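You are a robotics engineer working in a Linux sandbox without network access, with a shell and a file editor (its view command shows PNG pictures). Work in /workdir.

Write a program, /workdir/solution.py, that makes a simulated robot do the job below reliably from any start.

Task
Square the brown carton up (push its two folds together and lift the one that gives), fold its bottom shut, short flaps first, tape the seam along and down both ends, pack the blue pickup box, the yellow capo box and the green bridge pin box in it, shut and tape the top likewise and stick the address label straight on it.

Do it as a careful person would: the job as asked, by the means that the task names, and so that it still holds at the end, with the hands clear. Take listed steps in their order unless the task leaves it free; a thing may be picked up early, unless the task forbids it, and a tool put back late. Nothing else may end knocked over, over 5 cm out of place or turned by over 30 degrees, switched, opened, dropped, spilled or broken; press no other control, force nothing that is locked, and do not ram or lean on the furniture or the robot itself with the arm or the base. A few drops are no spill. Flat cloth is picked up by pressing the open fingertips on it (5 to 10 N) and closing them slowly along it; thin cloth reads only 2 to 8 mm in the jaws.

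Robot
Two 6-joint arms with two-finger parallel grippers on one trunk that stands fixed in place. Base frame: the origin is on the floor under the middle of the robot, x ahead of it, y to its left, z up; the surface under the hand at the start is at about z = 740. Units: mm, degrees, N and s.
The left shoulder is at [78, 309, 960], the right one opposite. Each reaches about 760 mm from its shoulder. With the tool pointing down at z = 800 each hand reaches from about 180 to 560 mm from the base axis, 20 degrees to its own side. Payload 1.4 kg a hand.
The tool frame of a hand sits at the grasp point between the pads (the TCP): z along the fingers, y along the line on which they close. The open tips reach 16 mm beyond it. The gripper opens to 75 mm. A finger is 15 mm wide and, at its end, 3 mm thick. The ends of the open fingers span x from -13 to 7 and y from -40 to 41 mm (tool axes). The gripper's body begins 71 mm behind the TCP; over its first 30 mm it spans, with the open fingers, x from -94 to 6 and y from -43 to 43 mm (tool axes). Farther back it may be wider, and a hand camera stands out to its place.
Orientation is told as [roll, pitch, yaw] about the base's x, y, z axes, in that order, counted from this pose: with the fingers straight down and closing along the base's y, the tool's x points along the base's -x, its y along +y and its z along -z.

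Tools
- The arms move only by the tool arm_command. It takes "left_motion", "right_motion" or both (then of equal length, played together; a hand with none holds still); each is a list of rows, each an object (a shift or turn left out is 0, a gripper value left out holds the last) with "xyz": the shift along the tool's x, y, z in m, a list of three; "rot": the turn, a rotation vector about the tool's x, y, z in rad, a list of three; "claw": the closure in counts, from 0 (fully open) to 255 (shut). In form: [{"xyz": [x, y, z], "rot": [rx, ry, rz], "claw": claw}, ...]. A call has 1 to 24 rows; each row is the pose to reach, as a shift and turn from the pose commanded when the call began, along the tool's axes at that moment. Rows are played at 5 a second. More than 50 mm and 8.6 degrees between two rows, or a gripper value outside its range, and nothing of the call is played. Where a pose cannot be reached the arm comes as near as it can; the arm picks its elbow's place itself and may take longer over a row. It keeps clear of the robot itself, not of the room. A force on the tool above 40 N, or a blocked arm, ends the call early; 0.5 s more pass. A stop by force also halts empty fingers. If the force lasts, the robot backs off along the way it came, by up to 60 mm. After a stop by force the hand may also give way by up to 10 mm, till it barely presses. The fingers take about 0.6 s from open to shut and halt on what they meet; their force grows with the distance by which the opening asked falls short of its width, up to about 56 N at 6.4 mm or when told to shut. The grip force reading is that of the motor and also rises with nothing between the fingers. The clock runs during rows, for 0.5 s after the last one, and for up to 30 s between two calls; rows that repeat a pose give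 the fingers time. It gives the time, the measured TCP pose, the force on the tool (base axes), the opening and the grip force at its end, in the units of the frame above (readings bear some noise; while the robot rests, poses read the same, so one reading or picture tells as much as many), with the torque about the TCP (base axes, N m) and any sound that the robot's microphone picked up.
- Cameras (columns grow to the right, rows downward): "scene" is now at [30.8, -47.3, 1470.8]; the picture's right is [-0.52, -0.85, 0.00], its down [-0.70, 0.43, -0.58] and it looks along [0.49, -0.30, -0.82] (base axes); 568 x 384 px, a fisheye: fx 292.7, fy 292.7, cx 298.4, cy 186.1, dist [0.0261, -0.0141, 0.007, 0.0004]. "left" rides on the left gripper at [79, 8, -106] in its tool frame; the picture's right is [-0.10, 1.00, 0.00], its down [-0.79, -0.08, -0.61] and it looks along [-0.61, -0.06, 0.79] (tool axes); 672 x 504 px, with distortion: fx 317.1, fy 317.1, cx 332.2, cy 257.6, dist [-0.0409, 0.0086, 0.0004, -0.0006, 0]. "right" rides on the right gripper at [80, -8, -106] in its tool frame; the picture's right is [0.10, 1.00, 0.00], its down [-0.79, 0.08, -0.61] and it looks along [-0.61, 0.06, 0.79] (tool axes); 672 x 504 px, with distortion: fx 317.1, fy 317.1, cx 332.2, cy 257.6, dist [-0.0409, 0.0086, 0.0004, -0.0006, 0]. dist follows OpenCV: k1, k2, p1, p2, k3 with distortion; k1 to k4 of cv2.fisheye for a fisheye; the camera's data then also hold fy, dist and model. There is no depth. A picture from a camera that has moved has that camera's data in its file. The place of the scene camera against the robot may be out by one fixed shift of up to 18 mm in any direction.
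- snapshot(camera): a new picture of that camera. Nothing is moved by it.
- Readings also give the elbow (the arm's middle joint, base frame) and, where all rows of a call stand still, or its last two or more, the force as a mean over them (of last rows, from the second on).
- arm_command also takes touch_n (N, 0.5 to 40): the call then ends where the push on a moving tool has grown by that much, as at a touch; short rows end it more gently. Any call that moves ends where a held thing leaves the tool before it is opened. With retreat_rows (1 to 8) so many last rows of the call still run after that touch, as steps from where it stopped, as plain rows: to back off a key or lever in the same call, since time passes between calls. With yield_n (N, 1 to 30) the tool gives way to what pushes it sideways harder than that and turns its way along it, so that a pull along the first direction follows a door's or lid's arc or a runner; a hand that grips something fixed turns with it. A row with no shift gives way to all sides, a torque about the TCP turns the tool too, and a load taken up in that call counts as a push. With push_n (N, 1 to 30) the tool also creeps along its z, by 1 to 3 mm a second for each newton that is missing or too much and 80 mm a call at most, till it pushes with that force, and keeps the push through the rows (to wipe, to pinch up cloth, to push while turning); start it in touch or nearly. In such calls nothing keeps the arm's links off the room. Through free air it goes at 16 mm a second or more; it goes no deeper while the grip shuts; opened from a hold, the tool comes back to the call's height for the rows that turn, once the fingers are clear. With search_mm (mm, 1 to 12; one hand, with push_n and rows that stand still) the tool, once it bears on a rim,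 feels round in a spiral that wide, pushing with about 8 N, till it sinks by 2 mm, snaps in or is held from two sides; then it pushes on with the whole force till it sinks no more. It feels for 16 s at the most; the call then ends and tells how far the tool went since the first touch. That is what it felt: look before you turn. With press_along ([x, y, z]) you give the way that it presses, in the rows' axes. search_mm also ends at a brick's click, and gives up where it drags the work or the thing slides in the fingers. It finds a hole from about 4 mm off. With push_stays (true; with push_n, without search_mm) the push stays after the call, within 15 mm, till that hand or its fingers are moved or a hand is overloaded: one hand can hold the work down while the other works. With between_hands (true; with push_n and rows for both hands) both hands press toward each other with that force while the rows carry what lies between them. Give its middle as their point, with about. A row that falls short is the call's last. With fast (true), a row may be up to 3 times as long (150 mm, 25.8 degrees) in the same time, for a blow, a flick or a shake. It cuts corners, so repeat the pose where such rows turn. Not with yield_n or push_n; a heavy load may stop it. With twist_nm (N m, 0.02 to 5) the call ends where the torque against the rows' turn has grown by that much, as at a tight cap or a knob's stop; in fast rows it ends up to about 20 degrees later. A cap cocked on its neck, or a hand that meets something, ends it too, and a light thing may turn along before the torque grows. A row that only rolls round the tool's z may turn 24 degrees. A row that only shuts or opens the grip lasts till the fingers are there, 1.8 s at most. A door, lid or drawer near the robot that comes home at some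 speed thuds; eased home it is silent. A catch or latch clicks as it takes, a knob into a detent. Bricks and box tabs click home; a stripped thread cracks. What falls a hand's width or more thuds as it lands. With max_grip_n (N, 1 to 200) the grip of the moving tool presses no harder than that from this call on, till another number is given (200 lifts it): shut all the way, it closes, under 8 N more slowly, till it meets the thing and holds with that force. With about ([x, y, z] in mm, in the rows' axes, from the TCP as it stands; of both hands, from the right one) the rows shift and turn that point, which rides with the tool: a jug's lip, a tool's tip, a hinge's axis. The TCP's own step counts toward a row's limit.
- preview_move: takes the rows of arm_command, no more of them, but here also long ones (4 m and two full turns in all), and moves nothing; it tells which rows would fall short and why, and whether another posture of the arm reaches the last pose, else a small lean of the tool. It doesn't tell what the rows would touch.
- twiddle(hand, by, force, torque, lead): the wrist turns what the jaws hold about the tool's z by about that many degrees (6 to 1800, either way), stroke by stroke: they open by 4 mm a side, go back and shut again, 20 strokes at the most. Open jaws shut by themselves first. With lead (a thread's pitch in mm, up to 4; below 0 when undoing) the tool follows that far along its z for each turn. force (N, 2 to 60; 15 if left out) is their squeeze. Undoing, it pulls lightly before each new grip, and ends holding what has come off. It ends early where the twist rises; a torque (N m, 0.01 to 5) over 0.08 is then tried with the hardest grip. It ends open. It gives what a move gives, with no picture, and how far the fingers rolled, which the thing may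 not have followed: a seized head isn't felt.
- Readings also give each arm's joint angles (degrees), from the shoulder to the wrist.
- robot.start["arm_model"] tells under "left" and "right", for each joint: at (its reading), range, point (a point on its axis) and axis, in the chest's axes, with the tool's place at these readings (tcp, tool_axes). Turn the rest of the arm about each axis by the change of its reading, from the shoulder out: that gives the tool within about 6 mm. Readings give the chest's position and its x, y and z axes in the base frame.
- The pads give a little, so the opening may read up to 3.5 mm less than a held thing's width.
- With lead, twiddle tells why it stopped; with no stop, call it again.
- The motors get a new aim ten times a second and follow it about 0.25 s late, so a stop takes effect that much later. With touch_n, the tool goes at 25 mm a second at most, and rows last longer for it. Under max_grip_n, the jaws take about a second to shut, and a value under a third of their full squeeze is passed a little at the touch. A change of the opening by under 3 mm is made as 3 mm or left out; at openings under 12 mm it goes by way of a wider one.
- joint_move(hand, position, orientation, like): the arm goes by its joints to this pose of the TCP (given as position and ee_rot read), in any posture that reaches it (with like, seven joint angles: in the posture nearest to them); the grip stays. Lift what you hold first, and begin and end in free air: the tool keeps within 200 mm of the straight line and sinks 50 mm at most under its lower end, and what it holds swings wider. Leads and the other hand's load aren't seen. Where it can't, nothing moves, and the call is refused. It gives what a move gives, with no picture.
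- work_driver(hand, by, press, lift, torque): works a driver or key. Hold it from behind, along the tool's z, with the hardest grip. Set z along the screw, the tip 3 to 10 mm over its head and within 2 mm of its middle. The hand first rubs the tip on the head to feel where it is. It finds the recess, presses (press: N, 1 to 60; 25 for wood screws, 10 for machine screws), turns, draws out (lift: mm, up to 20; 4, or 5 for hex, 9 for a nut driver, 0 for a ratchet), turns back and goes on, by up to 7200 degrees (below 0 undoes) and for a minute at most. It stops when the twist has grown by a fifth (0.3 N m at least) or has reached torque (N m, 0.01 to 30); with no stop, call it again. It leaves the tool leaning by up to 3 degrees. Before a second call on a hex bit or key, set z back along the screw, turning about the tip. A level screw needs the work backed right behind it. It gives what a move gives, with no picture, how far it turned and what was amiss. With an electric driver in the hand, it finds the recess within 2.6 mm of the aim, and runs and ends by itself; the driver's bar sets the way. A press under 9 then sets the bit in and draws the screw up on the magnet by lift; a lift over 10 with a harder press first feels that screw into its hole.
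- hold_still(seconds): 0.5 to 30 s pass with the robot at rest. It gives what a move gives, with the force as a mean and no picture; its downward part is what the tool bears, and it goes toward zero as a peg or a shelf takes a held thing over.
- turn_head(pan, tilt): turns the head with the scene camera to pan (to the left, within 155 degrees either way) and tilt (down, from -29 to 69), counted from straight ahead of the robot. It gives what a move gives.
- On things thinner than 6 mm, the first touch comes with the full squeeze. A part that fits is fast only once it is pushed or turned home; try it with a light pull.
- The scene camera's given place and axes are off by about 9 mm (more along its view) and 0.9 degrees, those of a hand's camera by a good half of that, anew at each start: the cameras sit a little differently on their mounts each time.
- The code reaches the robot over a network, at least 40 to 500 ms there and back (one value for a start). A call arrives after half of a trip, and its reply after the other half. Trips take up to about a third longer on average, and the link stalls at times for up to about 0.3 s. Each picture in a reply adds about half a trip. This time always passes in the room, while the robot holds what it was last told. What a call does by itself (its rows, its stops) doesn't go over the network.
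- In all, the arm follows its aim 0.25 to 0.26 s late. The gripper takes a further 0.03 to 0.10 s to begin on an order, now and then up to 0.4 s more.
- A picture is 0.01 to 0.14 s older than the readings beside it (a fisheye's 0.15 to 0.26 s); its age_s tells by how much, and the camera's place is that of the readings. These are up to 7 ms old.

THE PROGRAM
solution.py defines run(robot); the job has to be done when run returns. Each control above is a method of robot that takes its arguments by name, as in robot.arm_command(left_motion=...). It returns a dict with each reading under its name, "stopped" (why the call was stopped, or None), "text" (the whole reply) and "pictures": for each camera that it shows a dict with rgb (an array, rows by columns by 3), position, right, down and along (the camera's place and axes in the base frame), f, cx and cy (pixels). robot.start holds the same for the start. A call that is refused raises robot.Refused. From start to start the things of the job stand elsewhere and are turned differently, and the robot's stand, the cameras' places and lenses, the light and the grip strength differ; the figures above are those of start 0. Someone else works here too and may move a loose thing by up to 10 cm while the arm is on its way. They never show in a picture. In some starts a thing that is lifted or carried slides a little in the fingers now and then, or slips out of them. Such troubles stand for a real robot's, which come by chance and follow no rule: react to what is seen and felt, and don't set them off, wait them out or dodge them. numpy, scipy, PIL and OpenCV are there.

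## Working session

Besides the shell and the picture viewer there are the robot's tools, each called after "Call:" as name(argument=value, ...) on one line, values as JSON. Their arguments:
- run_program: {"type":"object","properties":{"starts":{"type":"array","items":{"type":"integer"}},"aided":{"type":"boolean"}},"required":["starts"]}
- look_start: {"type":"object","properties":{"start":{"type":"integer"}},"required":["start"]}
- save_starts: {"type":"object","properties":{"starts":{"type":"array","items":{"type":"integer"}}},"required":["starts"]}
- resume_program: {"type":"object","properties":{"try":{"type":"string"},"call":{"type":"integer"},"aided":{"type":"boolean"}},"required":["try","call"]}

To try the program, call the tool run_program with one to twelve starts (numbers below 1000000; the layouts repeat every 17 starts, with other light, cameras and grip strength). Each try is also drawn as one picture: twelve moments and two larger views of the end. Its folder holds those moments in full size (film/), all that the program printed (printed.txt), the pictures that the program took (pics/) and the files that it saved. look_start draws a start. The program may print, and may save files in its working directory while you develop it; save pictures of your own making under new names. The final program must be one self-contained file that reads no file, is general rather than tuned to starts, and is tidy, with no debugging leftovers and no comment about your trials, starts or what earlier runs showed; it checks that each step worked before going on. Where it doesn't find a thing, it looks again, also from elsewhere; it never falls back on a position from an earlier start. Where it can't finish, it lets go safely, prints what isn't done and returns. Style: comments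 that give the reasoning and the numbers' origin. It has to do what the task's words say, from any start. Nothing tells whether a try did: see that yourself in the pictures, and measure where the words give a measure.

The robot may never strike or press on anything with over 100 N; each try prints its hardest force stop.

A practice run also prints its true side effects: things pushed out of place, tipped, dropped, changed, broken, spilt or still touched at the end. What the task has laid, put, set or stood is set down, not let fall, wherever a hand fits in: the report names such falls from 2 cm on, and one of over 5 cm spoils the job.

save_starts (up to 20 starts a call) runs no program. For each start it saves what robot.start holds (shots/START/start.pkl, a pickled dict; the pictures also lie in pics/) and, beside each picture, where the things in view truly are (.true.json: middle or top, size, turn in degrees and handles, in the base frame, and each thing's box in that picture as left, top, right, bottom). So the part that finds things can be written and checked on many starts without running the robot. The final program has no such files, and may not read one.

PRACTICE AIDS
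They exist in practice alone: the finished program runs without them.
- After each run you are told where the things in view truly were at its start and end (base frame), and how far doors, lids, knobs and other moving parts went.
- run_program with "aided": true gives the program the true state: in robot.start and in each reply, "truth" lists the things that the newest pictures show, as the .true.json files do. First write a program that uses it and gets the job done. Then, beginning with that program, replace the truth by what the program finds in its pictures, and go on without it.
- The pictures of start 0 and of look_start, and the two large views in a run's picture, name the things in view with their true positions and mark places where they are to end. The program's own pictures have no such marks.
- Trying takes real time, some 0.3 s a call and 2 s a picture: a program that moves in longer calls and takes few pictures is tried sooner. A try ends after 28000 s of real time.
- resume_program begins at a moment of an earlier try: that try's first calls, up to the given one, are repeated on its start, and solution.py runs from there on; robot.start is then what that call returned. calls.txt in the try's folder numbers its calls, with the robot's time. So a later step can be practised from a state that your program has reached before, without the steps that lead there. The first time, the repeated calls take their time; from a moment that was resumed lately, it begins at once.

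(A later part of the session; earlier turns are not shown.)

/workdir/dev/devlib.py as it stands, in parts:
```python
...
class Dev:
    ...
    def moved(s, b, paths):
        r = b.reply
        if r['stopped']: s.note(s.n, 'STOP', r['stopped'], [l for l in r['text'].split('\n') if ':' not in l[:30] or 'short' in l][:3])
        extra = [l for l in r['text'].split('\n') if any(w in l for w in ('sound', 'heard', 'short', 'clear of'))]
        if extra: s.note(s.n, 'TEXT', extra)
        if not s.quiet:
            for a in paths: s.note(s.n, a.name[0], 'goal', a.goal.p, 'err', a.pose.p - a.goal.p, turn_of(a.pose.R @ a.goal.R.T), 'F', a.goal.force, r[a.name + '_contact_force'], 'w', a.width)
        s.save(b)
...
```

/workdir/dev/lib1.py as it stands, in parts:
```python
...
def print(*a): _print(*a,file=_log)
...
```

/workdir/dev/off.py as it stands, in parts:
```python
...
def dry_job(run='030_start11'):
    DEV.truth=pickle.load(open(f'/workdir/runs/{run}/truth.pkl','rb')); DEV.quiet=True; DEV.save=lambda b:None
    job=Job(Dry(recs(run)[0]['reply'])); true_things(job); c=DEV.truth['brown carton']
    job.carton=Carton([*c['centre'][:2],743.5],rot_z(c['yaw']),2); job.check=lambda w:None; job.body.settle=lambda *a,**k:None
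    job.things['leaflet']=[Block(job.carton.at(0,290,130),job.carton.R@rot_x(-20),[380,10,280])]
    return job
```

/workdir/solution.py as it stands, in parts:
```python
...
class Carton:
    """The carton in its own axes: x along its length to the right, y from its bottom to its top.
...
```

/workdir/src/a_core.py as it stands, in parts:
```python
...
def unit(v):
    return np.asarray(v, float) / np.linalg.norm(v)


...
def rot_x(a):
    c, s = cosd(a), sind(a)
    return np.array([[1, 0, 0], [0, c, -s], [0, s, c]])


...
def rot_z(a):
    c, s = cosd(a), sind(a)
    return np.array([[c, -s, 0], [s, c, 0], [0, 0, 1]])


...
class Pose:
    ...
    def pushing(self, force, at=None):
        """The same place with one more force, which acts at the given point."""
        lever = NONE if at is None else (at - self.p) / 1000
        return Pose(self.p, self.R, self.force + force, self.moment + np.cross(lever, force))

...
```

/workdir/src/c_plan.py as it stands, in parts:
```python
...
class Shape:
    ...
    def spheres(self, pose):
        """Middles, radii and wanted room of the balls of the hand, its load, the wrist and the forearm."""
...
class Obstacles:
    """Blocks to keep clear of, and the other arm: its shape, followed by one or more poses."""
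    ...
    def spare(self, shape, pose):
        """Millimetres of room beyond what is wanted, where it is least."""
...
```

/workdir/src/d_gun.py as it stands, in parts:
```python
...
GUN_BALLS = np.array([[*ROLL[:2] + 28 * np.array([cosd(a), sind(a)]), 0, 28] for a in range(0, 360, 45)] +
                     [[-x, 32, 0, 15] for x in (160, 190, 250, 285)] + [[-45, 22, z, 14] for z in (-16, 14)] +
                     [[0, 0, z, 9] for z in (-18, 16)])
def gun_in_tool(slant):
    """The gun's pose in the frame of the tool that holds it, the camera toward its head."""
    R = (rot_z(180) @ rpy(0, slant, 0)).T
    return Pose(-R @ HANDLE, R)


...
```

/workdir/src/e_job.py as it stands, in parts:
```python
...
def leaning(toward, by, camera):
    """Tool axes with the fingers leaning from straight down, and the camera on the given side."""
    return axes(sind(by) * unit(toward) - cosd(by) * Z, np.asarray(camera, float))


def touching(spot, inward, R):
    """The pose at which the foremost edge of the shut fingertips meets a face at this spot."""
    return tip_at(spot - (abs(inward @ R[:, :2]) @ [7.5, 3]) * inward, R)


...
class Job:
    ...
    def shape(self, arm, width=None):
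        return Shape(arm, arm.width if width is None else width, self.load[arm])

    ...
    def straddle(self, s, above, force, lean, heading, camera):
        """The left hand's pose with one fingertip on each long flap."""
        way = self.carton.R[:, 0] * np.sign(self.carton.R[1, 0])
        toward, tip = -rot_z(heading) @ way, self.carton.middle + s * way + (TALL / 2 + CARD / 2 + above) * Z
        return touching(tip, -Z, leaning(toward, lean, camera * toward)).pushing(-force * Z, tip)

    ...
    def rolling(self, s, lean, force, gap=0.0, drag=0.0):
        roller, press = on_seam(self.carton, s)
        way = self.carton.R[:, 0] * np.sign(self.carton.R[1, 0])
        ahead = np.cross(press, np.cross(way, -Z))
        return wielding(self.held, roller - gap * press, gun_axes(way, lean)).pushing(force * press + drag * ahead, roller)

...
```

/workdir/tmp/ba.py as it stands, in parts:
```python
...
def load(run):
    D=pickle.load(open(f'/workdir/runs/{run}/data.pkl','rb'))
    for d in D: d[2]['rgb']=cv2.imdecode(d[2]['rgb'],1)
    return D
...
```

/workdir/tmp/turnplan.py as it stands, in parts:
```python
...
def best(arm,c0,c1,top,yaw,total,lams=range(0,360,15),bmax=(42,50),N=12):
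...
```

View /workdir/tmp/c.png

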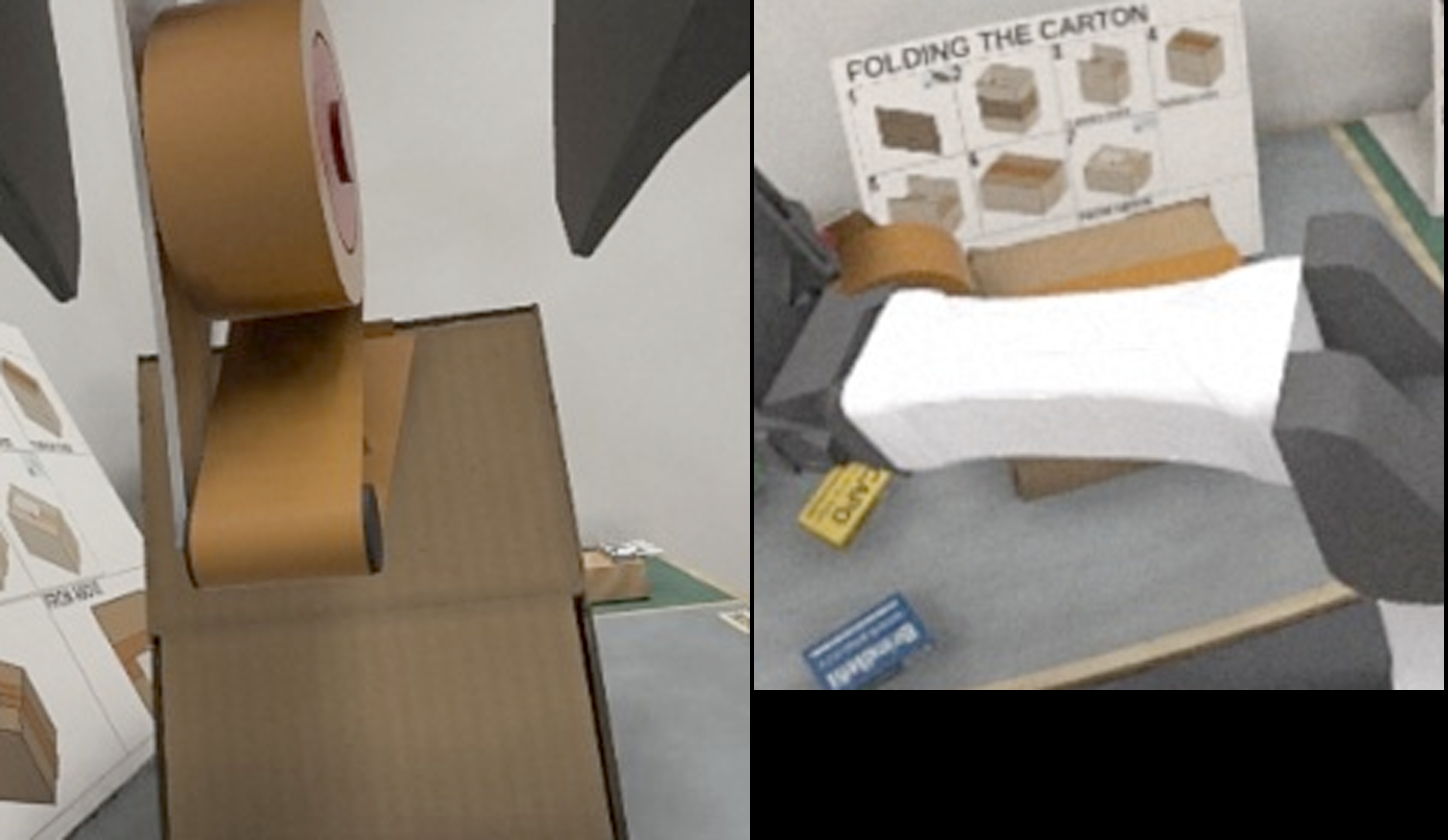

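```bash
cd /workdir
cat > tmp/t.py <<'E'
from off import *
job=dry_job(); L,R=job.body.arms; job.held=gun_in_tool(10); job.things={}
job.load[R] = np.column_stack([job.held.p + GUN_BALLS[:, :3] @ job.held.R.T, GUN_BALLS[:, 3]])
first=[(-182,12),(-135,12),(-113,12),(-40,12),(0,12)]; last=[(100,40),(113,48),(132,55),(187,55),(187,33)]
shR=job.shape(R,22); shL=job.shape(L,0); shS=job.shape(L,30)
def gap(sh,pose,others):
    p,r,w=sh.spheres(pose); return min((np.linalg.norm(p[:,None]-P,axis=2)-r[:,None]-Rr).min() for P,Rr,W in others)
for z,end in ((865.5,-1),(793,1)):
  print('z',z)
  for x,y in ((400,-150),(400,-250),(450,-150),(450,-250),(500,-150),(500,-250)):
    out=[]
    for yaw in (-65,-55,-45,-35,-25):
        c=job.carton=Carton([0,0,0],rot_z(yaw)@rot_x(90*end),90,{(s,e):90*(e==end or end==1) for s in Carton.SIDES for e in(-1,1)}); c=job.carton=c.moved(np.array([x,y,z]),c.R)
        P1=[job.rolling(s,l,5) for s,l in first]; P2=[job.rolling(s,l,5) for s,l in last]
        room=min(R.room(p) for p in P1+P2); ob=Obstacles([]); sp=min(ob.spare(shR,p) for p in P1+P2)
        o1=[shR.spheres(p) for p in P1]; o2=[shR.spheres(p) for p in P2]
        s1=max(min(L.room(job.straddle(60,70,0,l,h,-1)),L.room(P),gap(shS,P,o1)) for l in (35,45,55) for h in (-40,-20,0) for P in [job.straddle(60,0,14,l,h,-1)])
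        way=-c.R[:,0]; w=np.cross(way,Z); best=(-99,)
        for s in (-60,0,60):
          for l in (20,35,50):
            tip=c.middle+s*way+55*w+52.5*Z; d=unit((tip-L.base)*[1,1,0])
            for h in (0,-25):
                t=rot_z(h)@d; P=touching(tip,-Z,leaning(t,l,-t)).pushing(-14*Z,tip)
                if L.room(P)>best[0]: best=max(best,(min(L.room(P),gap(shL,P,o2)),s,l,h))
        out.append(f'{yaw}: {room:.0f}/{sp:.0f} s{s1:.0f} b{best[0]:.0f}{best[1:]}'.replace(', ',','))
    print(x,y,' | '.join(out))
E
dev/py tmp/t.py
```

```text
z 865.5
400 -150 -65: 18/-29 s46 b-18(60,50,-25) | -55: 23/-50 s46 b4(0,50,-25) | -45: 28/-72 s46 b35(-60,50,-25) | -35: 18/-68 s46 b51(-60,50,-25) | -25: 8/-64 s46 b53(-60,50,-25)
400 -250 -65: 21/-22 s46 b-14(60,50,-25) | -55: 23/-42 s46 b18(0,50,-25) | -45: 12/-30 s46 b26(0,50,-25) | -35: 5/-27 s46 b29(0,50,-25) | -25: 2/12 s46 b33(0,50,-25)
450 -150 -65: 25/-3 s46 b-27(60,50,-25) | -55: 31/-16 s46 b-11(60,35,-25) | -45: 31/-34 s46 b19(0,50,-25) | -35: 18/-38 s46 b40(-60,50,-25) | -25: 8/-18 s46 b45(-60,50,-25)
450 -250 -65: 30/15 s46 b-28(60,50,-25) | -55: 24/-0 s46 b-10(60,50,-25) | -45: 12/-12 s46 b1(0,50,0) | -35: 5/5 s46 b24(0,50,-25) | -25: -3/33 s41 b31(0,50,-25)
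500 -150 -65: 32/21 s46 b-33(60,50,-25) | -55: 39/12 s46 b-19(60,50,-25) | -45: 34/3 s46 b15(0,50,-25) | -35: 20/8 s46 b24(0,50,-25) | -25: 9/27 s46 b32(-60,50,0)
500 -250 -65: 38/44 s42 b-32(60,50,-25) | -55: 28/31 s46 b-12(60,50,-25) | -45: 15/36 s46 b-6(60,50,-25) | -35: 6/55 s41 b2(60,50,-25) | -25: 3/58 s41 b9(60,50,-25)
z 793
400 -150 -65: 18/-28 s46 b-8(0,50,-25) | -55: 23/-50 s46 b18(0,35,-25) | -45: 19/-72 s46 b50(-60,50,-25) | -35: 10/-68 s46 b64(-60,50,-25) | -25: -3/-64 s46 b65(-60,50,-25)
400 -250 -65: 21/-22 s46 b-11(60,35,-25) | -55: 12/-42 s46 b18(0,50,-25) | -45: 2/-30 s46 b26(0,50,-25) | -35: -10/-27 s46 b37(-60,50,0) | -25: -21/-18 s46 b47(-60,50,0)
450 -150 -65: 25/-2 s46 b-16(60,35,-25) | -55: 28/-16 s46 b-1(0,50,-25) | -45: 20/-34 s46 b23(0,35,-25) | -35: 11/-38 s46 b54(-60,50,-25) | -25: -3/-18 s46 b57(-60,50,-25)
450 -250 -65: 25/16 s46 b-15(60,50,-25) | -55: 15/-0 s46 b14(0,50,-25) | -45: 3/-12 s46 b23(0,50,-25) | -35: -10/5 s46 b27(0,50,-25) | -25: -34/4 s46 b31(0,50,-25)
500 -150 -65: 32/17 s46 b-21(60,35,-25) | -55: 28/12 s46 b-11(60,35,-25) | -45: 19/3 s46 b15(0,50,-25) | -35: 10/8 s46 b24(0,50,-25) | -25: -1/25 s46 b34(-60,50,-25)
500 -250 -65: 25/42 s46 b-35(60,50,-25) | -55: 17/31 s46 b-12(60,50,-25) | -45: 7/27 s46 b-6(60,50,-25) | -35: -7/25 s46 b6(0,50,0) | -25: -13/25 s46 b17(0,50,0)
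```

```bash
cd /workdir
tail -25 runs/030_start11/solution.py; cp runs/030_start11/solution.py solution.py
```

```text
        d = dict(c); d['rgb'] = cv2.imencode('.png', c['rgb'])[1]
        pickle.dump(dict(n=s.n, cam=cam, pic=d, reply={k: v for k, v in b.reply.items() if k not in ('pictures', 'truth', 'text')}, truth=r.get('truth'),
                         cal=([(a.offset, a.shift, a.camera) for a in b.arms], b.head)), open(f'p{s.n:03d}.pkl', 'wb'))
    def state(s):
        o = []
        for n, t in s.truth.items():
            if t['n'] < s.n - 2: continue
            if n == 'brown carton': o.insert(0, f"C{t['centre']} y{t['yaw']} t{t['tilt']}")
            elif n.startswith('brown carton') and 'now' in t: o.append(''.join(w[0] for w in n.split()[2:]).upper() + f"={t['now']:.0f}")
        s.note('   ', s.n, ' '.join(o[:1] + sorted(o[1:])))
RESUME = None
DEV = Dev()
def stowed(arm): return Pose([90,-560*arm.side,950],rpy(0,0,-120 if arm.side>0 else 85))
def run(robot):
    b=Body(DEV.hook(robot)); views=[]
    b.take(b.robot.turn_head(pan=-15,tilt=55))
    b.play({a:a.swing(a.goal,stowed(a)) for a in b.arms})
    views.append(b.look('scene'))
    for a in b.arms:
        for eye,target,roll in SURVEY[a.name]:
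            b.play({a:a.swing(a.goal,aimed(eye,target,roll,a))+[aimed(eye,target,roll,a)]}); views.append(b.look(a.name))
        b.play({a:a.swing(a.goal,stowed(a))})
    views.append(b.look('scene'))
    t=time.time(); spots,miss=calibrate(b,views); DEV.note('miss',miss,'time',time.time()-t,t-DEV.t0)
    pickle.dump(DEV.truth,open('truth.pkl','wb'))
```

Call:
run_program(starts=[6,7,8,9,12,13,14,15,16], aided=true)

```text
start 6: the program ran to its end; ended at 70 s after 43 calls; force stops 0; side effects: none; picture: runs/064_start6/film.png
truly, at the start (base frame, mm): brown carton middle [501.0, -102.0, 742.0], turned -91.0 degrees; blue pickup box middle [381.0, 182.0, 758.0], turned 156.0 degrees; brown carton inside top [457.0, -102.0, 818.0], turned -91.0 degrees; yellow capo box middle [551.0, 184.0, 754.0], turned -86.0 degrees; green bridge pin box middle [416.0, 75.0, 753.0], turned -168.0 degrees; address label middle [628.0, 100.0, 815.0], turned -90.0 degrees; brown carton front bottom flap middle [412.0, -101.0, 742.0], turned to 0.0 degrees (shut 90.0, open 0.0); brown carton left bottom flap middle [417.0, -66.0, 748.0], turned to 0.0 degrees (shut 90.0, open 0.0); brown carton back bottom flap middle [410.0, -251.0, 751.0], turned to 0.0 degrees (shut 90.0, open 0.0); knurled brass nut middle [306.0, 400.0, 756.0], turned -90.0 degrees; knurled brass nut middle [306.0, 350.0, 756.0], turned -90.0 degrees; chrome dome knob middle [360.0, 410.0, 749.0], turned -90.0 degrees; brown carton left wall middle [502.0, -67.0, 748.0], turned to 2.0 degrees (shut 90.0, open 0.0); nut rail middle [306.0, 350.0, 747.0], turned -90.0 degrees; chrome dome knob middle [360.0, 350.0, 749.0], turned -90.0 degrees; knurled brass nut middle [306.0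, 300.0, 756.0], turned -90.0 degrees
truly, at the end (base frame, mm): brown carton middle [501.0, -102.0, 742.0], turned -91.0 degrees; blue pickup box middle [381.0, 182.0, 758.0], turned 156.0 degrees; brown carton inside top [457.0, -102.0, 818.0], turned -91.0 degrees; yellow capo box middle [551.0, 184.0, 754.0], turned -86.0 degrees; green bridge pin box middle [416.0, 75.0, 753.0], turned -168.0 degrees; address label middle [628.0, 100.0, 815.0], turned -90.0 degrees; bass side tuner middle [332.0, -700.0, 766.0], turned -90.0 degrees; bass side tuner middle [332.0, -755.0, 766.0], turned -90.0 degrees; nut rail middle [306.0, 350.0, 747.0], turned -90.0 degrees; chrome dome knob middle [360.0, 410.0, 749.0], turned -90.0 degrees; treble side tuner middle [405.0, -700.0, 766.0], turned -90.0 degrees; tuner block middle [368.0, -757.0, 756.0], turned -90.0 degrees; bass side tuner middle [332.0, -810.0, 766.0], turned -90.0 degrees; treble side tuner middle [405.0, -755.0, 766.0], turned -90.0 degrees; chrome dome knob middle [360.0, 350.0, 749.0], turned -90.0 degrees; new potentiometer middle [413.0, 417.0, 758.0], turned -90.0 degrees
truly, parts that move: brown carton front bottom flap turns from 90 (shut) to 0 (open) degrees: 0 at the start, 0 to 0 on the way, 0 at the end; brown carton left bottom flap turns from 90 (shut) to 0 (open) degrees: 0 at the start, 0 to 0 on the way, 0 at the end; brown carton back bottom flap turns from 90 (shut) to 0 (open) degrees: 0 at the start, 0 to 0 on the way, 0 at the end; brown carton left wall turns from 90 (shut) to 0 (open) degrees: 2 at the start, 2 to 2 on the way, 2 at the end; brown carton left top flap turns from 90 (shut) to 0 (open) degrees: 0 at the start, 0 to 0 on the way, 0 at the end; brown carton front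 top flap turns from 90 (shut) to 0 (open) degrees: 0 at the start, 0 to 0 on the way, 0 at the end; brown carton back wall turns from 90 (shut) to 0 (open) degrees: 178 at the start, 178 to 178 on the way, 178 at the end; brown carton right bottom flap turns from 90 (shut) to 0 (open) degrees: -0 at the start, -0 to -0 on the way, -0 at the end

start 7: the program ran to its end; ended at 76 s after 43 calls; force stops 0; side effects: none; picture: runs/064_start7/film.png
truly, at the start (base frame, mm): brown carton middle [533.0, -175.0, 742.0], turned -90.0 degrees; blue pickup box middle [392.0, 131.0, 758.0], turned -91.0 degrees; brown carton inside top [488.0, -175.0, 818.0], turned -90.0 degrees; yellow capo box middle [533.0, 129.0, 754.0], turned 176.0 degrees; green bridge pin box middle [631.0, 43.0, 753.0], turned 80.0 degrees; address label middle [728.0, 50.0, 815.0], turned -90.0 degrees; brown carton left bottom flap middle [448.0, -140.0, 748.0], turned to 0.0 degrees (shut 90.0, open 0.0); brown carton front bottom flap middle [444.0, -175.0, 742.0], turned to 0.0 degrees (shut 90.0, open 0.0); knurled brass nut middle [406.0, 250.0, 756.0], turned -90.0 degrees; chrome dome knob middle [460.0, 240.0, 749.0], turned -90.0 degrees; knurled brass nut middle [406.0, 300.0, 756.0], turned -90.0 degrees; brown carton back bottom flap middle [444.0, -325.0, 751.0], turned to 0.0 degrees (shut 90.0, open 0.0); nut rail middle [406.0, 300.0, 747.0], turned -90.0 degrees; brown carton left wall middle [533.0, -140.0, 748.0], turned to 2.0 degrees (shut 90.0, open 0.0); new potentiometer middle [513.0, 231.0, 758.0], turned -90.0 degrees; chrome dome knob middle [460.0, 300.0, 749.0], turned -90.0 degrees
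truly, at the end (base frame, mm): brown carton middle [533.0, -175.0, 742.0], turned -90.0 degrees; blue pickup box middle [392.0, 131.0, 758.0], turned -91.0 degrees; brown carton inside top [488.0, -175.0, 818.0], turned -90.0 degrees; yellow capo box middle [533.0, 129.0, 754.0], turned 176.0 degrees; green bridge pin box middle [631.0, 43.0, 753.0], turned 80.0 degrees; address label middle [728.0, 50.0, 815.0], turned -90.0 degrees; bass side tuner middle [431.0, -750.0, 766.0], turned -90.0 degrees
truly, parts that move: brown carton left bottom flap turns from 90 (shut) to 0 (open) degrees: 0 at the start, 0 to 0 on the way, 0 at the end; brown carton front bottom flap turns from 90 (shut) to 0 (open) degrees: 0 at the start, 0 to 0 on the way, 0 at the end; brown carton back bottom flap turns from 90 (shut) to 0 (open) degrees: 0 at the start, 0 to 0 on the way, 0 at the end; brown carton left wall turns from 90 (shut) to 0 (open) degrees: 2 at the start, 2 to 2 on the way, 2 at the end; brown carton left top flap turns from 90 (shut) to 0 (open) degrees: 0 at the start, 0 to 0 on the way, 0 at the end; brown carton right bottom flap turns from 90 (shut) to 0 (open) degrees: -0 at the start, -0 to -0 on the way, -0 at the end; brown carton front top flap turns from 90 (shut) to 0 (open) degrees: 0 at the start, 0 to 0 on the way, 0 at the end; brown carton back wall turns from 90 (shut) to 0 (open) degrees: 178 at the start, 178 to 178 on the way, 178 at the end

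start 8: the program ran to its end; ended at 83 s after 43 calls; force stops 0; side effects: none; picture: runs/064_start8/film.png
truly, at the start (base frame, mm): brown carton middle [323.0, -242.0, 742.0], turned -78.0 degrees; blue pickup box middle [277.0, -5.0, 758.0], turned -31.0 degrees; brown carton inside top [279.0, -251.0, 818.0], turned -78.0 degrees; yellow capo box middle [439.0, 60.0, 754.0], turned 36.0 degrees; green bridge pin box middle [404.0, -56.0, 753.0], turned -5.0 degrees; address label middle [569.0, 25.0, 815.0], turned -92.0 degrees; new potentiometer middle [313.0, 317.0, 758.0], turned -90.0 degrees; brown carton left bottom flap middle [232.0, -225.0, 748.0], turned to 0.0 degrees (shut 90.0, open 0.0); brown carton front bottom flap middle [236.0, -260.0, 742.0], turned to 0.0 degrees (shut 90.0, open 0.0); chrome dome knob middle [260.0, 310.0, 749.0], turned -90.0 degrees; brown carton left wall middle [316.0, -208.0, 748.0], turned to 2.0 degrees (shut 90.0, open 0.0); bare single coil middle [372.0, 295.0, 749.0], turned -90.0 degrees; knurled brass nut middle [206.0, 300.0, 756.0], turned -90.0 degrees; new potentiometer middle [313.0, 249.0, 758.0], turned -90.0 degrees; brown carton back bottom flap middle [266.0, -407.0, 751.0], turned to 0.0 degrees (shut 90.0, open 0.0); brown carton back wall middle [353.0, -389.0, 751.0], turned to 178.0 degrees (shut 90.0, open 0.0)
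truly, at the end (base frame, mm): brown carton middle [323.0, -242.0, 742.0], turned -78.0 degrees; blue pickup box middle [277.0, -5.0, 758.0], turned -31.0 degrees; brown carton inside top [279.0, -251.0, 818.0], turned -78.0 degrees; yellow capo box middle [439.0, 60.0, 754.0], turned 36.0 degrees; green bridge pin box middle [404.0, -56.0, 753.0], turned -5.0 degrees; address label middle [569.0, 25.0, 815.0], turned -92.0 degrees; brown carton back bottom flap middle [266.0, -407.0, 751.0], turned to 0.0 degrees (shut 90.0, open 0.0); red tape gun middle [340.0, -636.0, 769.0], turned -8.0 degrees; bass side tuner middle [231.0, -800.0, 766.0], turned -90.0 degrees; brown carton back wall middle [353.0, -389.0, 751.0], turned to 178.0 degrees (shut 90.0, open 0.0); chrome dome knob middle [260.0, 310.0, 749.0], turned -90.0 degrees; treble side tuner middle [305.0, -800.0, 766.0], turned -90.0 degrees; bass side tuner middle [231.0, -855.0, 766.0], turned -90.0 degrees; brown carton front bottom flap middle [236.0, -260.0, 742.0], turned to 0.0 degrees (shut 90.0, open 0.0); new potentiometer middle [313.0, 317.0, 758.0], turned -90.0 degrees; nut rail middle [206.0, 250.0, 747.0], turned -90.0 degrees
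truly, parts that move: brown carton left bottom flap turns from 90 (shut) to 0 (open) degrees: 0 at the start, 0 to 0 on the way, 0 at the end; brown carton front bottom flap turns from 90 (shut) to 0 (open) degrees: 0 at the start, 0 to 0 on the way, 0 at the end; brown carton left wall turns from 90 (shut) to 0 (open) degrees: 2 at the start, 2 to 2 on the way, 2 at the end; brown carton back bottom flap turns from 90 (shut) to 0 (open) degrees: 0 at the start, 0 to 0 on the way, 0 at the end; brown carton back wall turns from 90 (shut) to 0 (open) degrees: 178 at the start, 178 to 178 on the way, 178 at the end; brown carton left top flap turns from 90 (shut) to 0 (open) degrees: 0 at the start, 0 to 0 on the way, 0 at the end; brown carton front top flap turns from 90 (shut) to 0 (open) degrees: 0 at the start, 0 to 0 on the way, 0 at the end; brown carton back top flap turns from 90 (shut) to 0 (open) degrees: 0 at the start, 0 to 0 on the way, 0 at the end

start 9: the program ran to its end; ended at 78 s after 43 calls; force stops 0; side effects: none; picture: runs/064_start9/film.png
truly, at the start (base frame, mm): brown carton middle [299.0, -197.0, 742.0], turned -92.0 degrees; blue pickup box middle [211.0, -10.0, 758.0], turned 137.0 degrees; brown carton inside top [254.0, -196.0, 818.0], turned -92.0 degrees; yellow capo box middle [297.0, 115.0, 754.0], turned -56.0 degrees; green bridge pin box middle [393.0, 60.0, 753.0], turned -94.0 degrees; address label middle [541.0, 80.0, 815.0], turned -86.0 degrees; brown carton back wall middle [294.0, -347.0, 751.0], turned to 178.0 degrees (shut 90.0, open 0.0); brown carton left wall middle [300.0, -162.0, 748.0], turned to 2.0 degrees (shut 90.0, open 0.0); brown carton back bottom flap middle [206.0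, -344.0, 751.0], turned to 0.0 degrees (shut 90.0, open 0.0); brown carton front bottom flap middle [210.0, -194.0, 742.0], turned to 0.0 degrees (shut 90.0, open 0.0); brown carton back top flap middle [383.0, -349.0, 751.0], turned to 0.0 degrees (shut 90.0, open 0.0); brown carton front top flap middle [388.0, -199.0, 742.0], turned to 0.0 degrees (shut 90.0, open 0.0); brown carton left bottom flap middle [215.0, -159.0, 748.0], turned to 0.0 degrees (shut 90.0, open 0.0); brown carton left top flap middle [385.0, -164.0, 748.0], turned to 0.0 degrees (shut 90.0, open 0.0); new potentiometer middle [313.0, 231.0, 758.0], turned -90.0 degrees; cream coil cover middle [372.0, 230.0, 749.0], turned -90.0 degrees
truly, at the end (base frame, mm): brown carton middle [299.0, -197.0, 742.0], turned -92.0 degrees; blue pickup box middle [211.0, -10.0, 758.0], turned 137.0 degrees; brown carton inside top [254.0, -196.0, 818.0], turned -92.0 degrees; yellow capo box middle [297.0, 115.0, 754.0], turned -56.0 degrees; green bridge pin box middle [393.0, 60.0, 753.0], turned -94.0 degrees; address label middle [541.0, 80.0, 815.0], turned -86.0 degrees; bass side tuner middle [231.0, -750.0, 766.0], turned -90.0 degrees; brown carton back bottom flap middle [206.0, -344.0, 751.0], turned to 0.0 degrees (shut 90.0, open 0.0); chrome dome knob middle [260.0, 360.0, 749.0], turned -90.0 degrees; treble side tuner middle [305.0, -750.0, 766.0], turned -90.0 degrees; bass side tuner middle [231.0, -805.0, 766.0], turned -90.0 degrees; nut rail middle [206.0, 300.0, 747.0], turned -90.0 degrees; new potentiometer middle [313.0, 367.0, 758.0], turned -90.0 degrees; brown carton back wall middle [294.0, -347.0, 751.0], turned to 178.0 degrees (shut 90.0, open 0.0); chrome dome knob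 middle [260.0, 300.0, 749.0], turned -90.0 degrees; tuner block middle [268.0, -807.0, 756.0], turned -90.0 degrees
truly, parts that move: brown carton back wall turns from 90 (shut) to 0 (open) degrees: 178 at the start, 178 to 178 on the way, 178 at the end; brown carton left wall turns from 90 (shut) to 0 (open) degrees: 2 at the start, 2 to 2 on the way, 2 at the end; brown carton back bottom flap turns from 90 (shut) to 0 (open) degrees: 0 at the start, 0 to 0 on the way, 0 at the end; brown carton front bottom flap turns from 90 (shut) to 0 (open) degrees: 0 at the start, 0 to 0 on the way, 0 at the end; brown carton back top flap turns from 90 (shut) to 0 (open) degrees: 0 at the start, 0 to 0 on the way, 0 at the end; brown carton front top flap turns from 90 (shut) to 0 (open) degrees: 0 at the start, 0 to 0 on the way, 0 at the end; brown carton left bottom flap turns from 90 (shut) to 0 (open) degrees: 0 at the start, 0 to 0 on the way, 0 at the end; brown carton left top flap turns from 90 (shut) to 0 (open) degrees: 0 at the start, 0 to 0 on the way, 0 at the end

start 12: the program ran to its end; ended at 71 s after 43 calls; force stops 0; side effects: none; picture: runs/064_start12/film.png
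truly, at the start (base frame, mm): brown carton middle [431.0, -73.0, 742.0], turned -81.0 degrees; blue pickup box middle [359.0, 181.0, 758.0], turned -84.0 degrees; brown carton inside top [387.0, -80.0, 818.0], turned -81.0 degrees; yellow capo box middle [439.0, 126.0, 754.0], turned -92.0 degrees; green bridge pin box middle [531.0, 121.0, 753.0], turned 115.0 degrees; address label middle [653.0, 152.0, 815.0], turned -55.0 degrees; brown carton left bottom flap middle [341.0, -52.0, 748.0], turned to 0.0 degrees (shut 90.0, open 0.0); brown carton front bottom flap middle [343.0, -88.0, 742.0], turned to 0.0 degrees (shut 90.0, open 0.0); knurled brass nut middle [356.0, 350.0, 756.0], turned -90.0 degrees; brown carton back bottom flap middle [367.0, -235.0, 751.0], turned to 0.0 degrees (shut 90.0, open 0.0); brown carton left wall middle [425.0, -38.0, 748.0], turned to 2.0 degrees (shut 90.0, open 0.0); chrome dome knob middle [410.0, 340.0, 749.0], turned -90.0 degrees; knurled brass nut middle [356.0, 400.0, 756.0], turned -90.0 degrees; new potentiometer middle [463.0, 331.0, 758.0], turned -90.0 degrees; nut rail middle [356.0, 400.0, 747.0], turned -90.0 degrees; brown carton back wall middle [455.0, -221.0, 751.0], turned to 178.0 degrees (shut 90.0, open 0.0)
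truly, at the end (base frame, mm): blue pickup box middle [359.0, 181.0, 758.0], turned -84.0 degrees; brown carton inside top [387.0, -80.0, 818.0], turned -81.0 degrees; yellow capo box middle [439.0, 126.0, 754.0], turned -92.0 degrees; green bridge pin box middle [531.0, 121.0, 753.0], turned 115.0 degrees; address label middle [653.0, 152.0, 815.0], turned -55.0 degrees; bass side tuner middle [381.0, -650.0, 766.0], turned -90.0 degrees; nut rail middle [356.0, 400.0, 747.0], turned -90.0 degrees; bass side tuner middle [381.0, -705.0, 766.0], turned -90.0 degrees; chrome dome knob middle [410.0, 460.0, 749.0], turned -90.0 degrees; bass side tuner middle [381.0, -760.0, 766.0], turned -90.0 degrees; tuner block middle [418.0, -707.0, 756.0], turned -90.0 degrees; treble side tuner middle [455.0, -650.0, 766.0], turned -90.0 degrees; chrome dome knob middle [410.0, 400.0, 749.0], turned -90.0 degrees; treble side tuner middle [455.0, -705.0, 766.0], turned -90.0 degrees; new potentiometer middle [463.0, 467.0, 758.0], turned -90.0 degrees; chrome dome knob middle [410.0, 340.0, 749.0], turned -90.0 degrees
truly, parts that move: brown carton left bottom flap turns from 90 (shut) to 0 (open) degrees: 0 at the start, 0 to 0 on the way, 0 at the end; brown carton front bottom flap turns from 90 (shut) to 0 (open) degrees: 0 at the start, 0 to 0 on the way, 0 at the end; brown carton back bottom flap turns from 90 (shut) to 0 (open) degrees: 0 at the start, 0 to 0 on the way, 0 at the end; brown carton left wall turns from 90 (shut) to 0 (open) degrees: 2 at the start, 2 to 2 on the way, 2 at the end; brown carton back wall turns from 90 (shut) to 0 (open) degrees: 178 at the start, 178 to 178 on the way, 178 at the end; brown carton left top flap turns from 90 (shut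) to 0 (open) degrees: 0 at the start, 0 to 0 on the way, 0 at the end; brown carton front top flap turns from 90 (shut) to 0 (open) degrees: 0 at the start, 0 to 0 on the way, 0 at the end; brown carton back top flap turns from 90 (shut) to 0 (open) degrees: 0 at the start, 0 to 0 on the way, 0 at the end

start 13: the program ran to its end; ended at 77 s after 43 calls; force stops 0; side effects: none; picture: runs/064_start13/film.png
truly, at the start (base frame, mm): brown carton middle [409.0, -154.0, 742.0], turned -91.0 degrees; blue pickup box middle [358.0, 119.0, 758.0], turned 36.0 degrees; brown carton inside top [365.0, -153.0, 818.0], turned -91.0 degrees; yellow capo box middle [583.0, -3.0, 754.0], turned -87.0 degrees; green bridge pin box middle [501.0, 22.0, 753.0], turned -139.0 degrees; address label middle [693.0, 100.0, 815.0], turned -56.0 degrees; brown carton front bottom flap middle [320.0, -152.0, 742.0], turned to 0.0 degrees (shut 90.0, open 0.0); brown carton back bottom flap middle [317.0, -302.0, 751.0], turned to 0.0 degrees (shut 90.0, open 0.0); brown carton left bottom flap middle [325.0, -117.0, 748.0], turned to 0.0 degrees (shut 90.0, open 0.0); brown carton back wall middle [406.0, -304.0, 751.0], turned to 178.0 degrees (shut 90.0, open 0.0); brown carton left wall middle [410.0, -119.0, 748.0], turned to 2.0 degrees (shut 90.0, open 0.0); knurled brass nut middle [356.0, 400.0, 756.0], turned -90.0 degrees; knurled brass nut middle [356.0, 350.0, 756.0], turned -90.0 degrees; nut rail middle [356.0, 350.0, 747.0], turned -90.0 degrees; chrome dome knob middle [410.0, 410.0, 749.0], turned -90.0 degrees; knurled brass nut middle [356.0, 300.0, 756.0], turned -90.0 degrees
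truly, at the end (base frame, mm): brown carton middle [409.0, -154.0, 742.0], turned -91.0 degrees; blue pickup box middle [358.0, 119.0, 758.0], turned 36.0 degrees; brown carton inside top [365.0, -153.0, 818.0], turned -91.0 degrees; yellow capo box middle [583.0, -3.0, 754.0], turned -87.0 degrees; green bridge pin box middle [501.0, 22.0, 753.0], turned -139.0 degrees; address label middle [693.0, 100.0, 815.0], turned -56.0 degrees; bass side tuner middle [381.0, -700.0, 766.0], turned -90.0 degrees; nut rail middle [356.0, 350.0, 747.0], turned -90.0 degrees; brown carton back bottom flap middle [317.0, -302.0, 751.0], turned to 0.0 degrees (shut 90.0, open 0.0); chrome dome knob middle [410.0, 410.0, 749.0], turned -90.0 degrees; bass side tuner middle [381.0, -755.0, 766.0], turned -90.0 degrees; treble side tuner middle [455.0, -700.0, 766.0], turned -90.0 degrees; chrome dome knob middle [410.0, 350.0, 749.0], turned -90.0 degrees; bass side tuner middle [381.0, -810.0, 766.0], turned -90.0 degrees; tuner block middle [418.0, -757.0, 756.0], turned -90.0 degrees; new potentiometer middle [463.0, 417.0, 758.0], turned -90.0 degrees
truly, parts that move: brown carton front bottom flap turns from 90 (shut) to 0 (open) degrees: 0 at the start, 0 to 0 on the way, 0 at the end; brown carton back bottom flap turns from 90 (shut) to 0 (open) degrees: 0 at the start, 0 to 0 on the way, 0 at the end; brown carton left bottom flap turns from 90 (shut) to 0 (open) degrees: 0 at the start, 0 to 0 on the way, 0 at the end; brown carton back wall turns from 90 (shut) to 0 (open) degrees: 178 at the start, 178 to 178 on the way, 178 at the end; brown carton left wall turns from 90 (shut) to 0 (open) degrees: 2 at the start, 2 to 2 on the way, 2 at the end; brown carton left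 top flap turns from 90 (shut) to 0 (open) degrees: 0 at the start, 0 to 0 on the way, 0 at the end; brown carton front top flap turns from 90 (shut) to 0 (open) degrees: 0 at the start, 0 to 0 on the way, 0 at the end; brown carton back top flap turns from 90 (shut) to 0 (open) degrees: 0 at the start, 0 to 0 on the way, 0 at the end

start 14: the program ran to its end; ended at 77 s after 43 calls; force stops 0; side effects: none; picture: runs/064_start14/film.png
truly, at the start (base frame, mm): blue pickup box middle [295.0, 3.0, 758.0], turned -89.0 degrees; brown carton inside top [316.0, -184.0, 818.0], turned -90.0 degrees; yellow capo box middle [406.0, 24.0, 754.0], turned 98.0 degrees; green bridge pin box middle [549.0, 9.0, 753.0], turned 3.0 degrees; address label middle [658.0, 91.0, 815.0], turned -104.0 degrees; knurled brass nut middle [306.0, 350.0, 756.0], turned -90.0 degrees; brown carton back bottom flap middle [272.0, -334.0, 751.0], turned to 0.0 degrees (shut 90.0, open 0.0); chrome dome knob middle [360.0, 360.0, 749.0], turned -90.0 degrees; brown carton back wall middle [361.0, -334.0, 751.0], turned to 178.0 degrees (shut 90.0, open 0.0); knurled brass nut middle [306.0, 300.0, 756.0], turned -90.0 degrees; brown carton front bottom flap middle [272.0, -184.0, 742.0], turned to 0.0 degrees (shut 90.0, open 0.0); brown carton left bottom flap middle [276.0, -149.0, 748.0], turned to 0.0 degrees (shut 90.0, open 0.0); nut rail middle [306.0, 300.0, 747.0], turned -90.0 degrees; new potentiometer middle [413.0, 367.0, 758.0], turned -90.0 degrees; chrome dome knob middle [360.0, 300.0, 749.0], turned -90.0 degrees; brown carton left wall middle [360.0, -149.0, 748.0], turned to 2.0 degrees (shut 90.0, open 0.0)
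truly, at the end (base frame, mm): brown carton middle [361.0, -184.0, 742.0], turned -90.0 degrees; blue pickup box middle [295.0, 3.0, 758.0], turned -89.0 degrees; brown carton inside top [316.0, -184.0, 818.0], turned -90.0 degrees; yellow capo box middle [406.0, 24.0, 754.0], turned 98.0 degrees; green bridge pin box middle [549.0, 9.0, 753.0], turned 3.0 degrees; address label middle [658.0, 91.0, 815.0], turned -104.0 degrees; brown carton back bottom flap middle [272.0, -334.0, 751.0], turned to 0.0 degrees (shut 90.0, open 0.0); bass side tuner middle [331.0, -750.0, 766.0], turned -90.0 degrees; bass side tuner middle [331.0, -805.0, 766.0], turned -90.0 degrees; chrome dome knob middle [360.0, 360.0, 749.0], turned -90.0 degrees; nut rail middle [306.0, 300.0, 747.0], turned -90.0 degrees; treble side tuner middle [405.0, -750.0, 766.0], turned -90.0 degrees; brown carton back wall middle [361.0, -334.0, 751.0], turned to 178.0 degrees (shut 90.0, open 0.0); tuner block middle [368.0, -807.0, 756.0], turned -90.0 degrees; bass side tuner middle [331.0, -860.0, 766.0], turned -90.0 degrees; treble side tuner middle [405.0, -805.0, 766.0], turned -90.0 degrees
truly, parts that move: brown carton back bottom flap turns from 90 (shut) to 0 (open) degrees: 0 at the start, 0 to 0 on the way, 0 at the end; brown carton back wall turns from 90 (shut) to 0 (open) degrees: 178 at the start, 178 to 178 on the way, 178 at the end; brown carton front bottom flap turns from 90 (shut) to 0 (open) degrees: 0 at the start, 0 to 0 on the way, 0 at the end; brown carton left bottom flap turns from 90 (shut) to 0 (open) degrees: 0 at the start, 0 to 0 on the way, 0 at the end; brown carton left wall turns from 90 (shut) to 0 (open) degrees: 2 at the start, 2 to 2 on the way, 2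 at the end; brown carton left top flap turns from 90 (shut) to 0 (open) degrees: 0 at the start, 0 to 0 on the way, 0 at the end; brown carton front top flap turns from 90 (shut) to 0 (open) degrees: 0 at the start, 0 to 0 on the way, 0 at the end; brown carton back top flap turns from 90 (shut) to 0 (open) degrees: 0 at the start, 0 to 0 on the way, 0 at the end

start 15: the program ran to its end; ended at 80 s after 43 calls; force stops 0; side effects: none; picture: runs/064_start15/film.png
truly, at the start (base frame, mm): brown carton middle [468.0, -122.0, 742.0], turned -87.0 degrees; blue pickup box middle [350.0, 36.0, 758.0], turned -111.0 degrees; brown carton inside top [424.0, -124.0, 818.0], turned -87.0 degrees; yellow capo box middle [468.0, 64.0, 754.0], turned 122.0 degrees; green bridge pin box middle [558.0, 87.0, 753.0], turned -106.0 degrees; address label middle [715.0, 47.0, 815.0], turned -61.0 degrees; knurled brass nut middle [356.0, 350.0, 756.0], turned -90.0 degrees; knurled brass nut middle [356.0, 300.0, 756.0], turned -90.0 degrees; chrome dome knob middle [410.0, 360.0, 749.0], turned -90.0 degrees; nut rail middle [356.0, 300.0, 747.0], turned -90.0 degrees; brown carton left bottom flap middle [382.0, -91.0, 748.0], turned to 0.0 degrees (shut 90.0, open 0.0); brown carton front bottom flap middle [379.0, -126.0, 742.0], turned to 0.0 degrees (shut 90.0, open 0.0); chrome dome knob middle [410.0, 300.0, 749.0], turned -90.0 degrees; knurled brass nut middle [356.0, 250.0, 756.0], turned -90.0 degrees; new potentiometer middle [463.0, 367.0, 758.0], turned -90.0 degrees; brown carton back bottom flap middle [387.0, -276.0, 751.0], turned to 0.0 degrees (shut 90.0, open 0.0)
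truly, at the end (base frame, mm): brown carton middle [468.0, -122.0, 742.0], turned -87.0 degrees; blue pickup box middle [350.0, 36.0, 758.0], turned -111.0 degrees; brown carton inside top [424.0, -124.0, 818.0], turned -87.0 degrees; yellow capo box middle [468.0, 64.0, 754.0], turned 122.0 degrees; green bridge pin box middle [558.0, 87.0, 753.0], turned -106.0 degrees; address label middle [715.0, 47.0, 815.0], turned -61.0 degrees; bass side tuner middle [382.0, -750.0, 766.0], turned -90.0 degrees; nut rail middle [356.0, 300.0, 747.0], turned -90.0 degrees; chrome dome knob middle [410.0, 360.0, 749.0], turned -90.0 degrees; bass side tuner middle [382.0, -805.0, 766.0], turned -90.0 degrees; treble side tuner middle [455.0, -750.0, 766.0], turned -90.0 degrees; brown carton back bottom flap middle [387.0, -276.0, 751.0], turned to 0.0 degrees (shut 90.0, open 0.0); chrome dome knob middle [410.0, 300.0, 749.0], turned -90.0 degrees
truly, parts that move: brown carton left bottom flap turns from 90 (shut) to 0 (open) degrees: 0 at the start, 0 to 0 on the way, 0 at the end; brown carton front bottom flap turns from 90 (shut) to 0 (open) degrees: 0 at the start, 0 to 0 on the way, 0 at the end; brown carton back bottom flap turns from 90 (shut) to 0 (open) degrees: 0 at the start, 0 to 0 on the way, 0 at the end; brown carton left wall turns from 90 (shut) to 0 (open) degrees: 2 at the start, 2 to 2 on the way, 2 at the end; brown carton left top flap turns from 90 (shut) to 0 (open) degrees: 0 at the start, 0 to 0 on the way, 0 at the end; brown carton front top flap turns from 90 (shut) to 0 (open) degrees: 0 at the start, 0 to 0 on the way, 0 at the end; brown carton back wall turns from 90 (shut) to 0 (open) degrees: 178 at the start, 178 to 178 on the way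, 178 at the end; brown carton back top flap turns from 90 (shut) to 0 (open) degrees: 0 at the start, 0 to 0 on the way, 0 at the end

start 16: the program ran to its end; ended at 86 s after 43 calls; force stops 0; side effects: none; picture: runs/064_start16/film.png
truly, at the start (base frame, mm): brown carton middle [455.0, -85.0, 742.0], turned -79.0 degrees; blue pickup box middle [288.0, 241.0, 758.0], turned 101.0 degrees; brown carton inside top [411.0, -94.0, 818.0], turned -79.0 degrees; yellow capo box middle [369.0, 109.0, 754.0], turned 133.0 degrees; green bridge pin box middle [414.0, 230.0, 753.0], turned -61.0 degrees; address label middle [660.0, 143.0, 815.0], turned -98.0 degrees; knurled brass nut middle [306.0, 450.0, 756.0], turned -90.0 degrees; chrome dome knob middle [360.0, 460.0, 749.0], turned -90.0 degrees; new potentiometer middle [413.0, 467.0, 758.0], turned -90.0 degrees; knurled brass nut middle [306.0, 400.0, 756.0], turned -90.0 degrees; nut rail middle [306.0, 400.0, 747.0], turned -90.0 degrees; chrome dome knob middle [360.0, 400.0, 749.0], turned -90.0 degrees; brown carton left bottom flap middle [365.0, -67.0, 748.0], turned to 0.0 degrees (shut 90.0, open 0.0); new potentiometer middle [413.0, 399.0, 758.0], turned -90.0 degrees; brown carton front bottom flap middle [368.0, -102.0, 742.0], turned to 0.0 degrees (shut 90.0, open 0.0); knurled brass nut middle [306.0, 350.0, 756.0], turned -90.0 degrees
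truly, at the end (base frame, mm): brown carton middle [455.0, -85.0, 742.0], turned -79.0 degrees; blue pickup box middle [288.0, 241.0, 758.0], turned 101.0 degrees; brown carton inside top [411.0, -94.0, 818.0], turned -79.0 degrees; yellow capo box middle [369.0, 109.0, 754.0], turned 133.0 degrees; green bridge pin box middle [414.0, 230.0, 753.0], turned -61.0 degrees; address label middle [660.0, 143.0, 815.0], turned -98.0 degrees; bass side tuner middle [331.0, -650.0, 766.0], turned -90.0 degrees; bass side tuner middle [331.0, -705.0, 766.0], turned -90.0 degrees; nut rail middle [306.0, 400.0, 747.0], turned -90.0 degrees; chrome dome knob middle [360.0, 460.0, 749.0], turned -90.0 degrees; treble side tuner middle [405.0, -650.0, 766.0], turned -90.0 degrees; bass side tuner middle [331.0, -760.0, 766.0], turned -90.0 degrees; tuner block middle [368.0, -707.0, 756.0], turned -90.0 degrees; chrome dome knob middle [360.0, 400.0, 749.0], turned -90.0 degrees; treble side tuner middle [405.0, -705.0, 766.0], turned -90.0 degrees; new potentiometer middle [413.0, 467.0, 758.0], turned -90.0 degrees
truly, parts that move: brown carton left bottom flap turns from 90 (shut) to 0 (open) degrees: 0 at the start, 0 to 0 on the way, 0 at the end; brown carton front bottom flap turns from 90 (shut) to 0 (open) degrees: 0 at the start, 0 to 0 on the way, 0 at the end; brown carton left wall turns from 90 (shut) to 0 (open) degrees: 2 at the start, 2 to 2 on the way, 2 at the end; brown carton left top flap turns from 90 (shut) to 0 (open) degrees: 0 at the start, 0 to 0 on the way, 0 at the end; brown carton front top flap turns from 90 (shut) to 0 (open) degrees: 0 at the start, 0 to 0 on the way, 0 at the end; brown carton back bottom flap turns from 90 (shut) to 0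 (open) degrees: 0 at the start, 0 to 0 on the way, 0 at the end; brown carton back wall turns from 90 (shut) to 0 (open) degrees: 178 at the start, 178 to 178 on the way, 178 at the end; brown carton right bottom flap turns from 90 (shut) to 0 (open) degrees: -0 at the start, -0 to -0 on the way, -0 at the end
```

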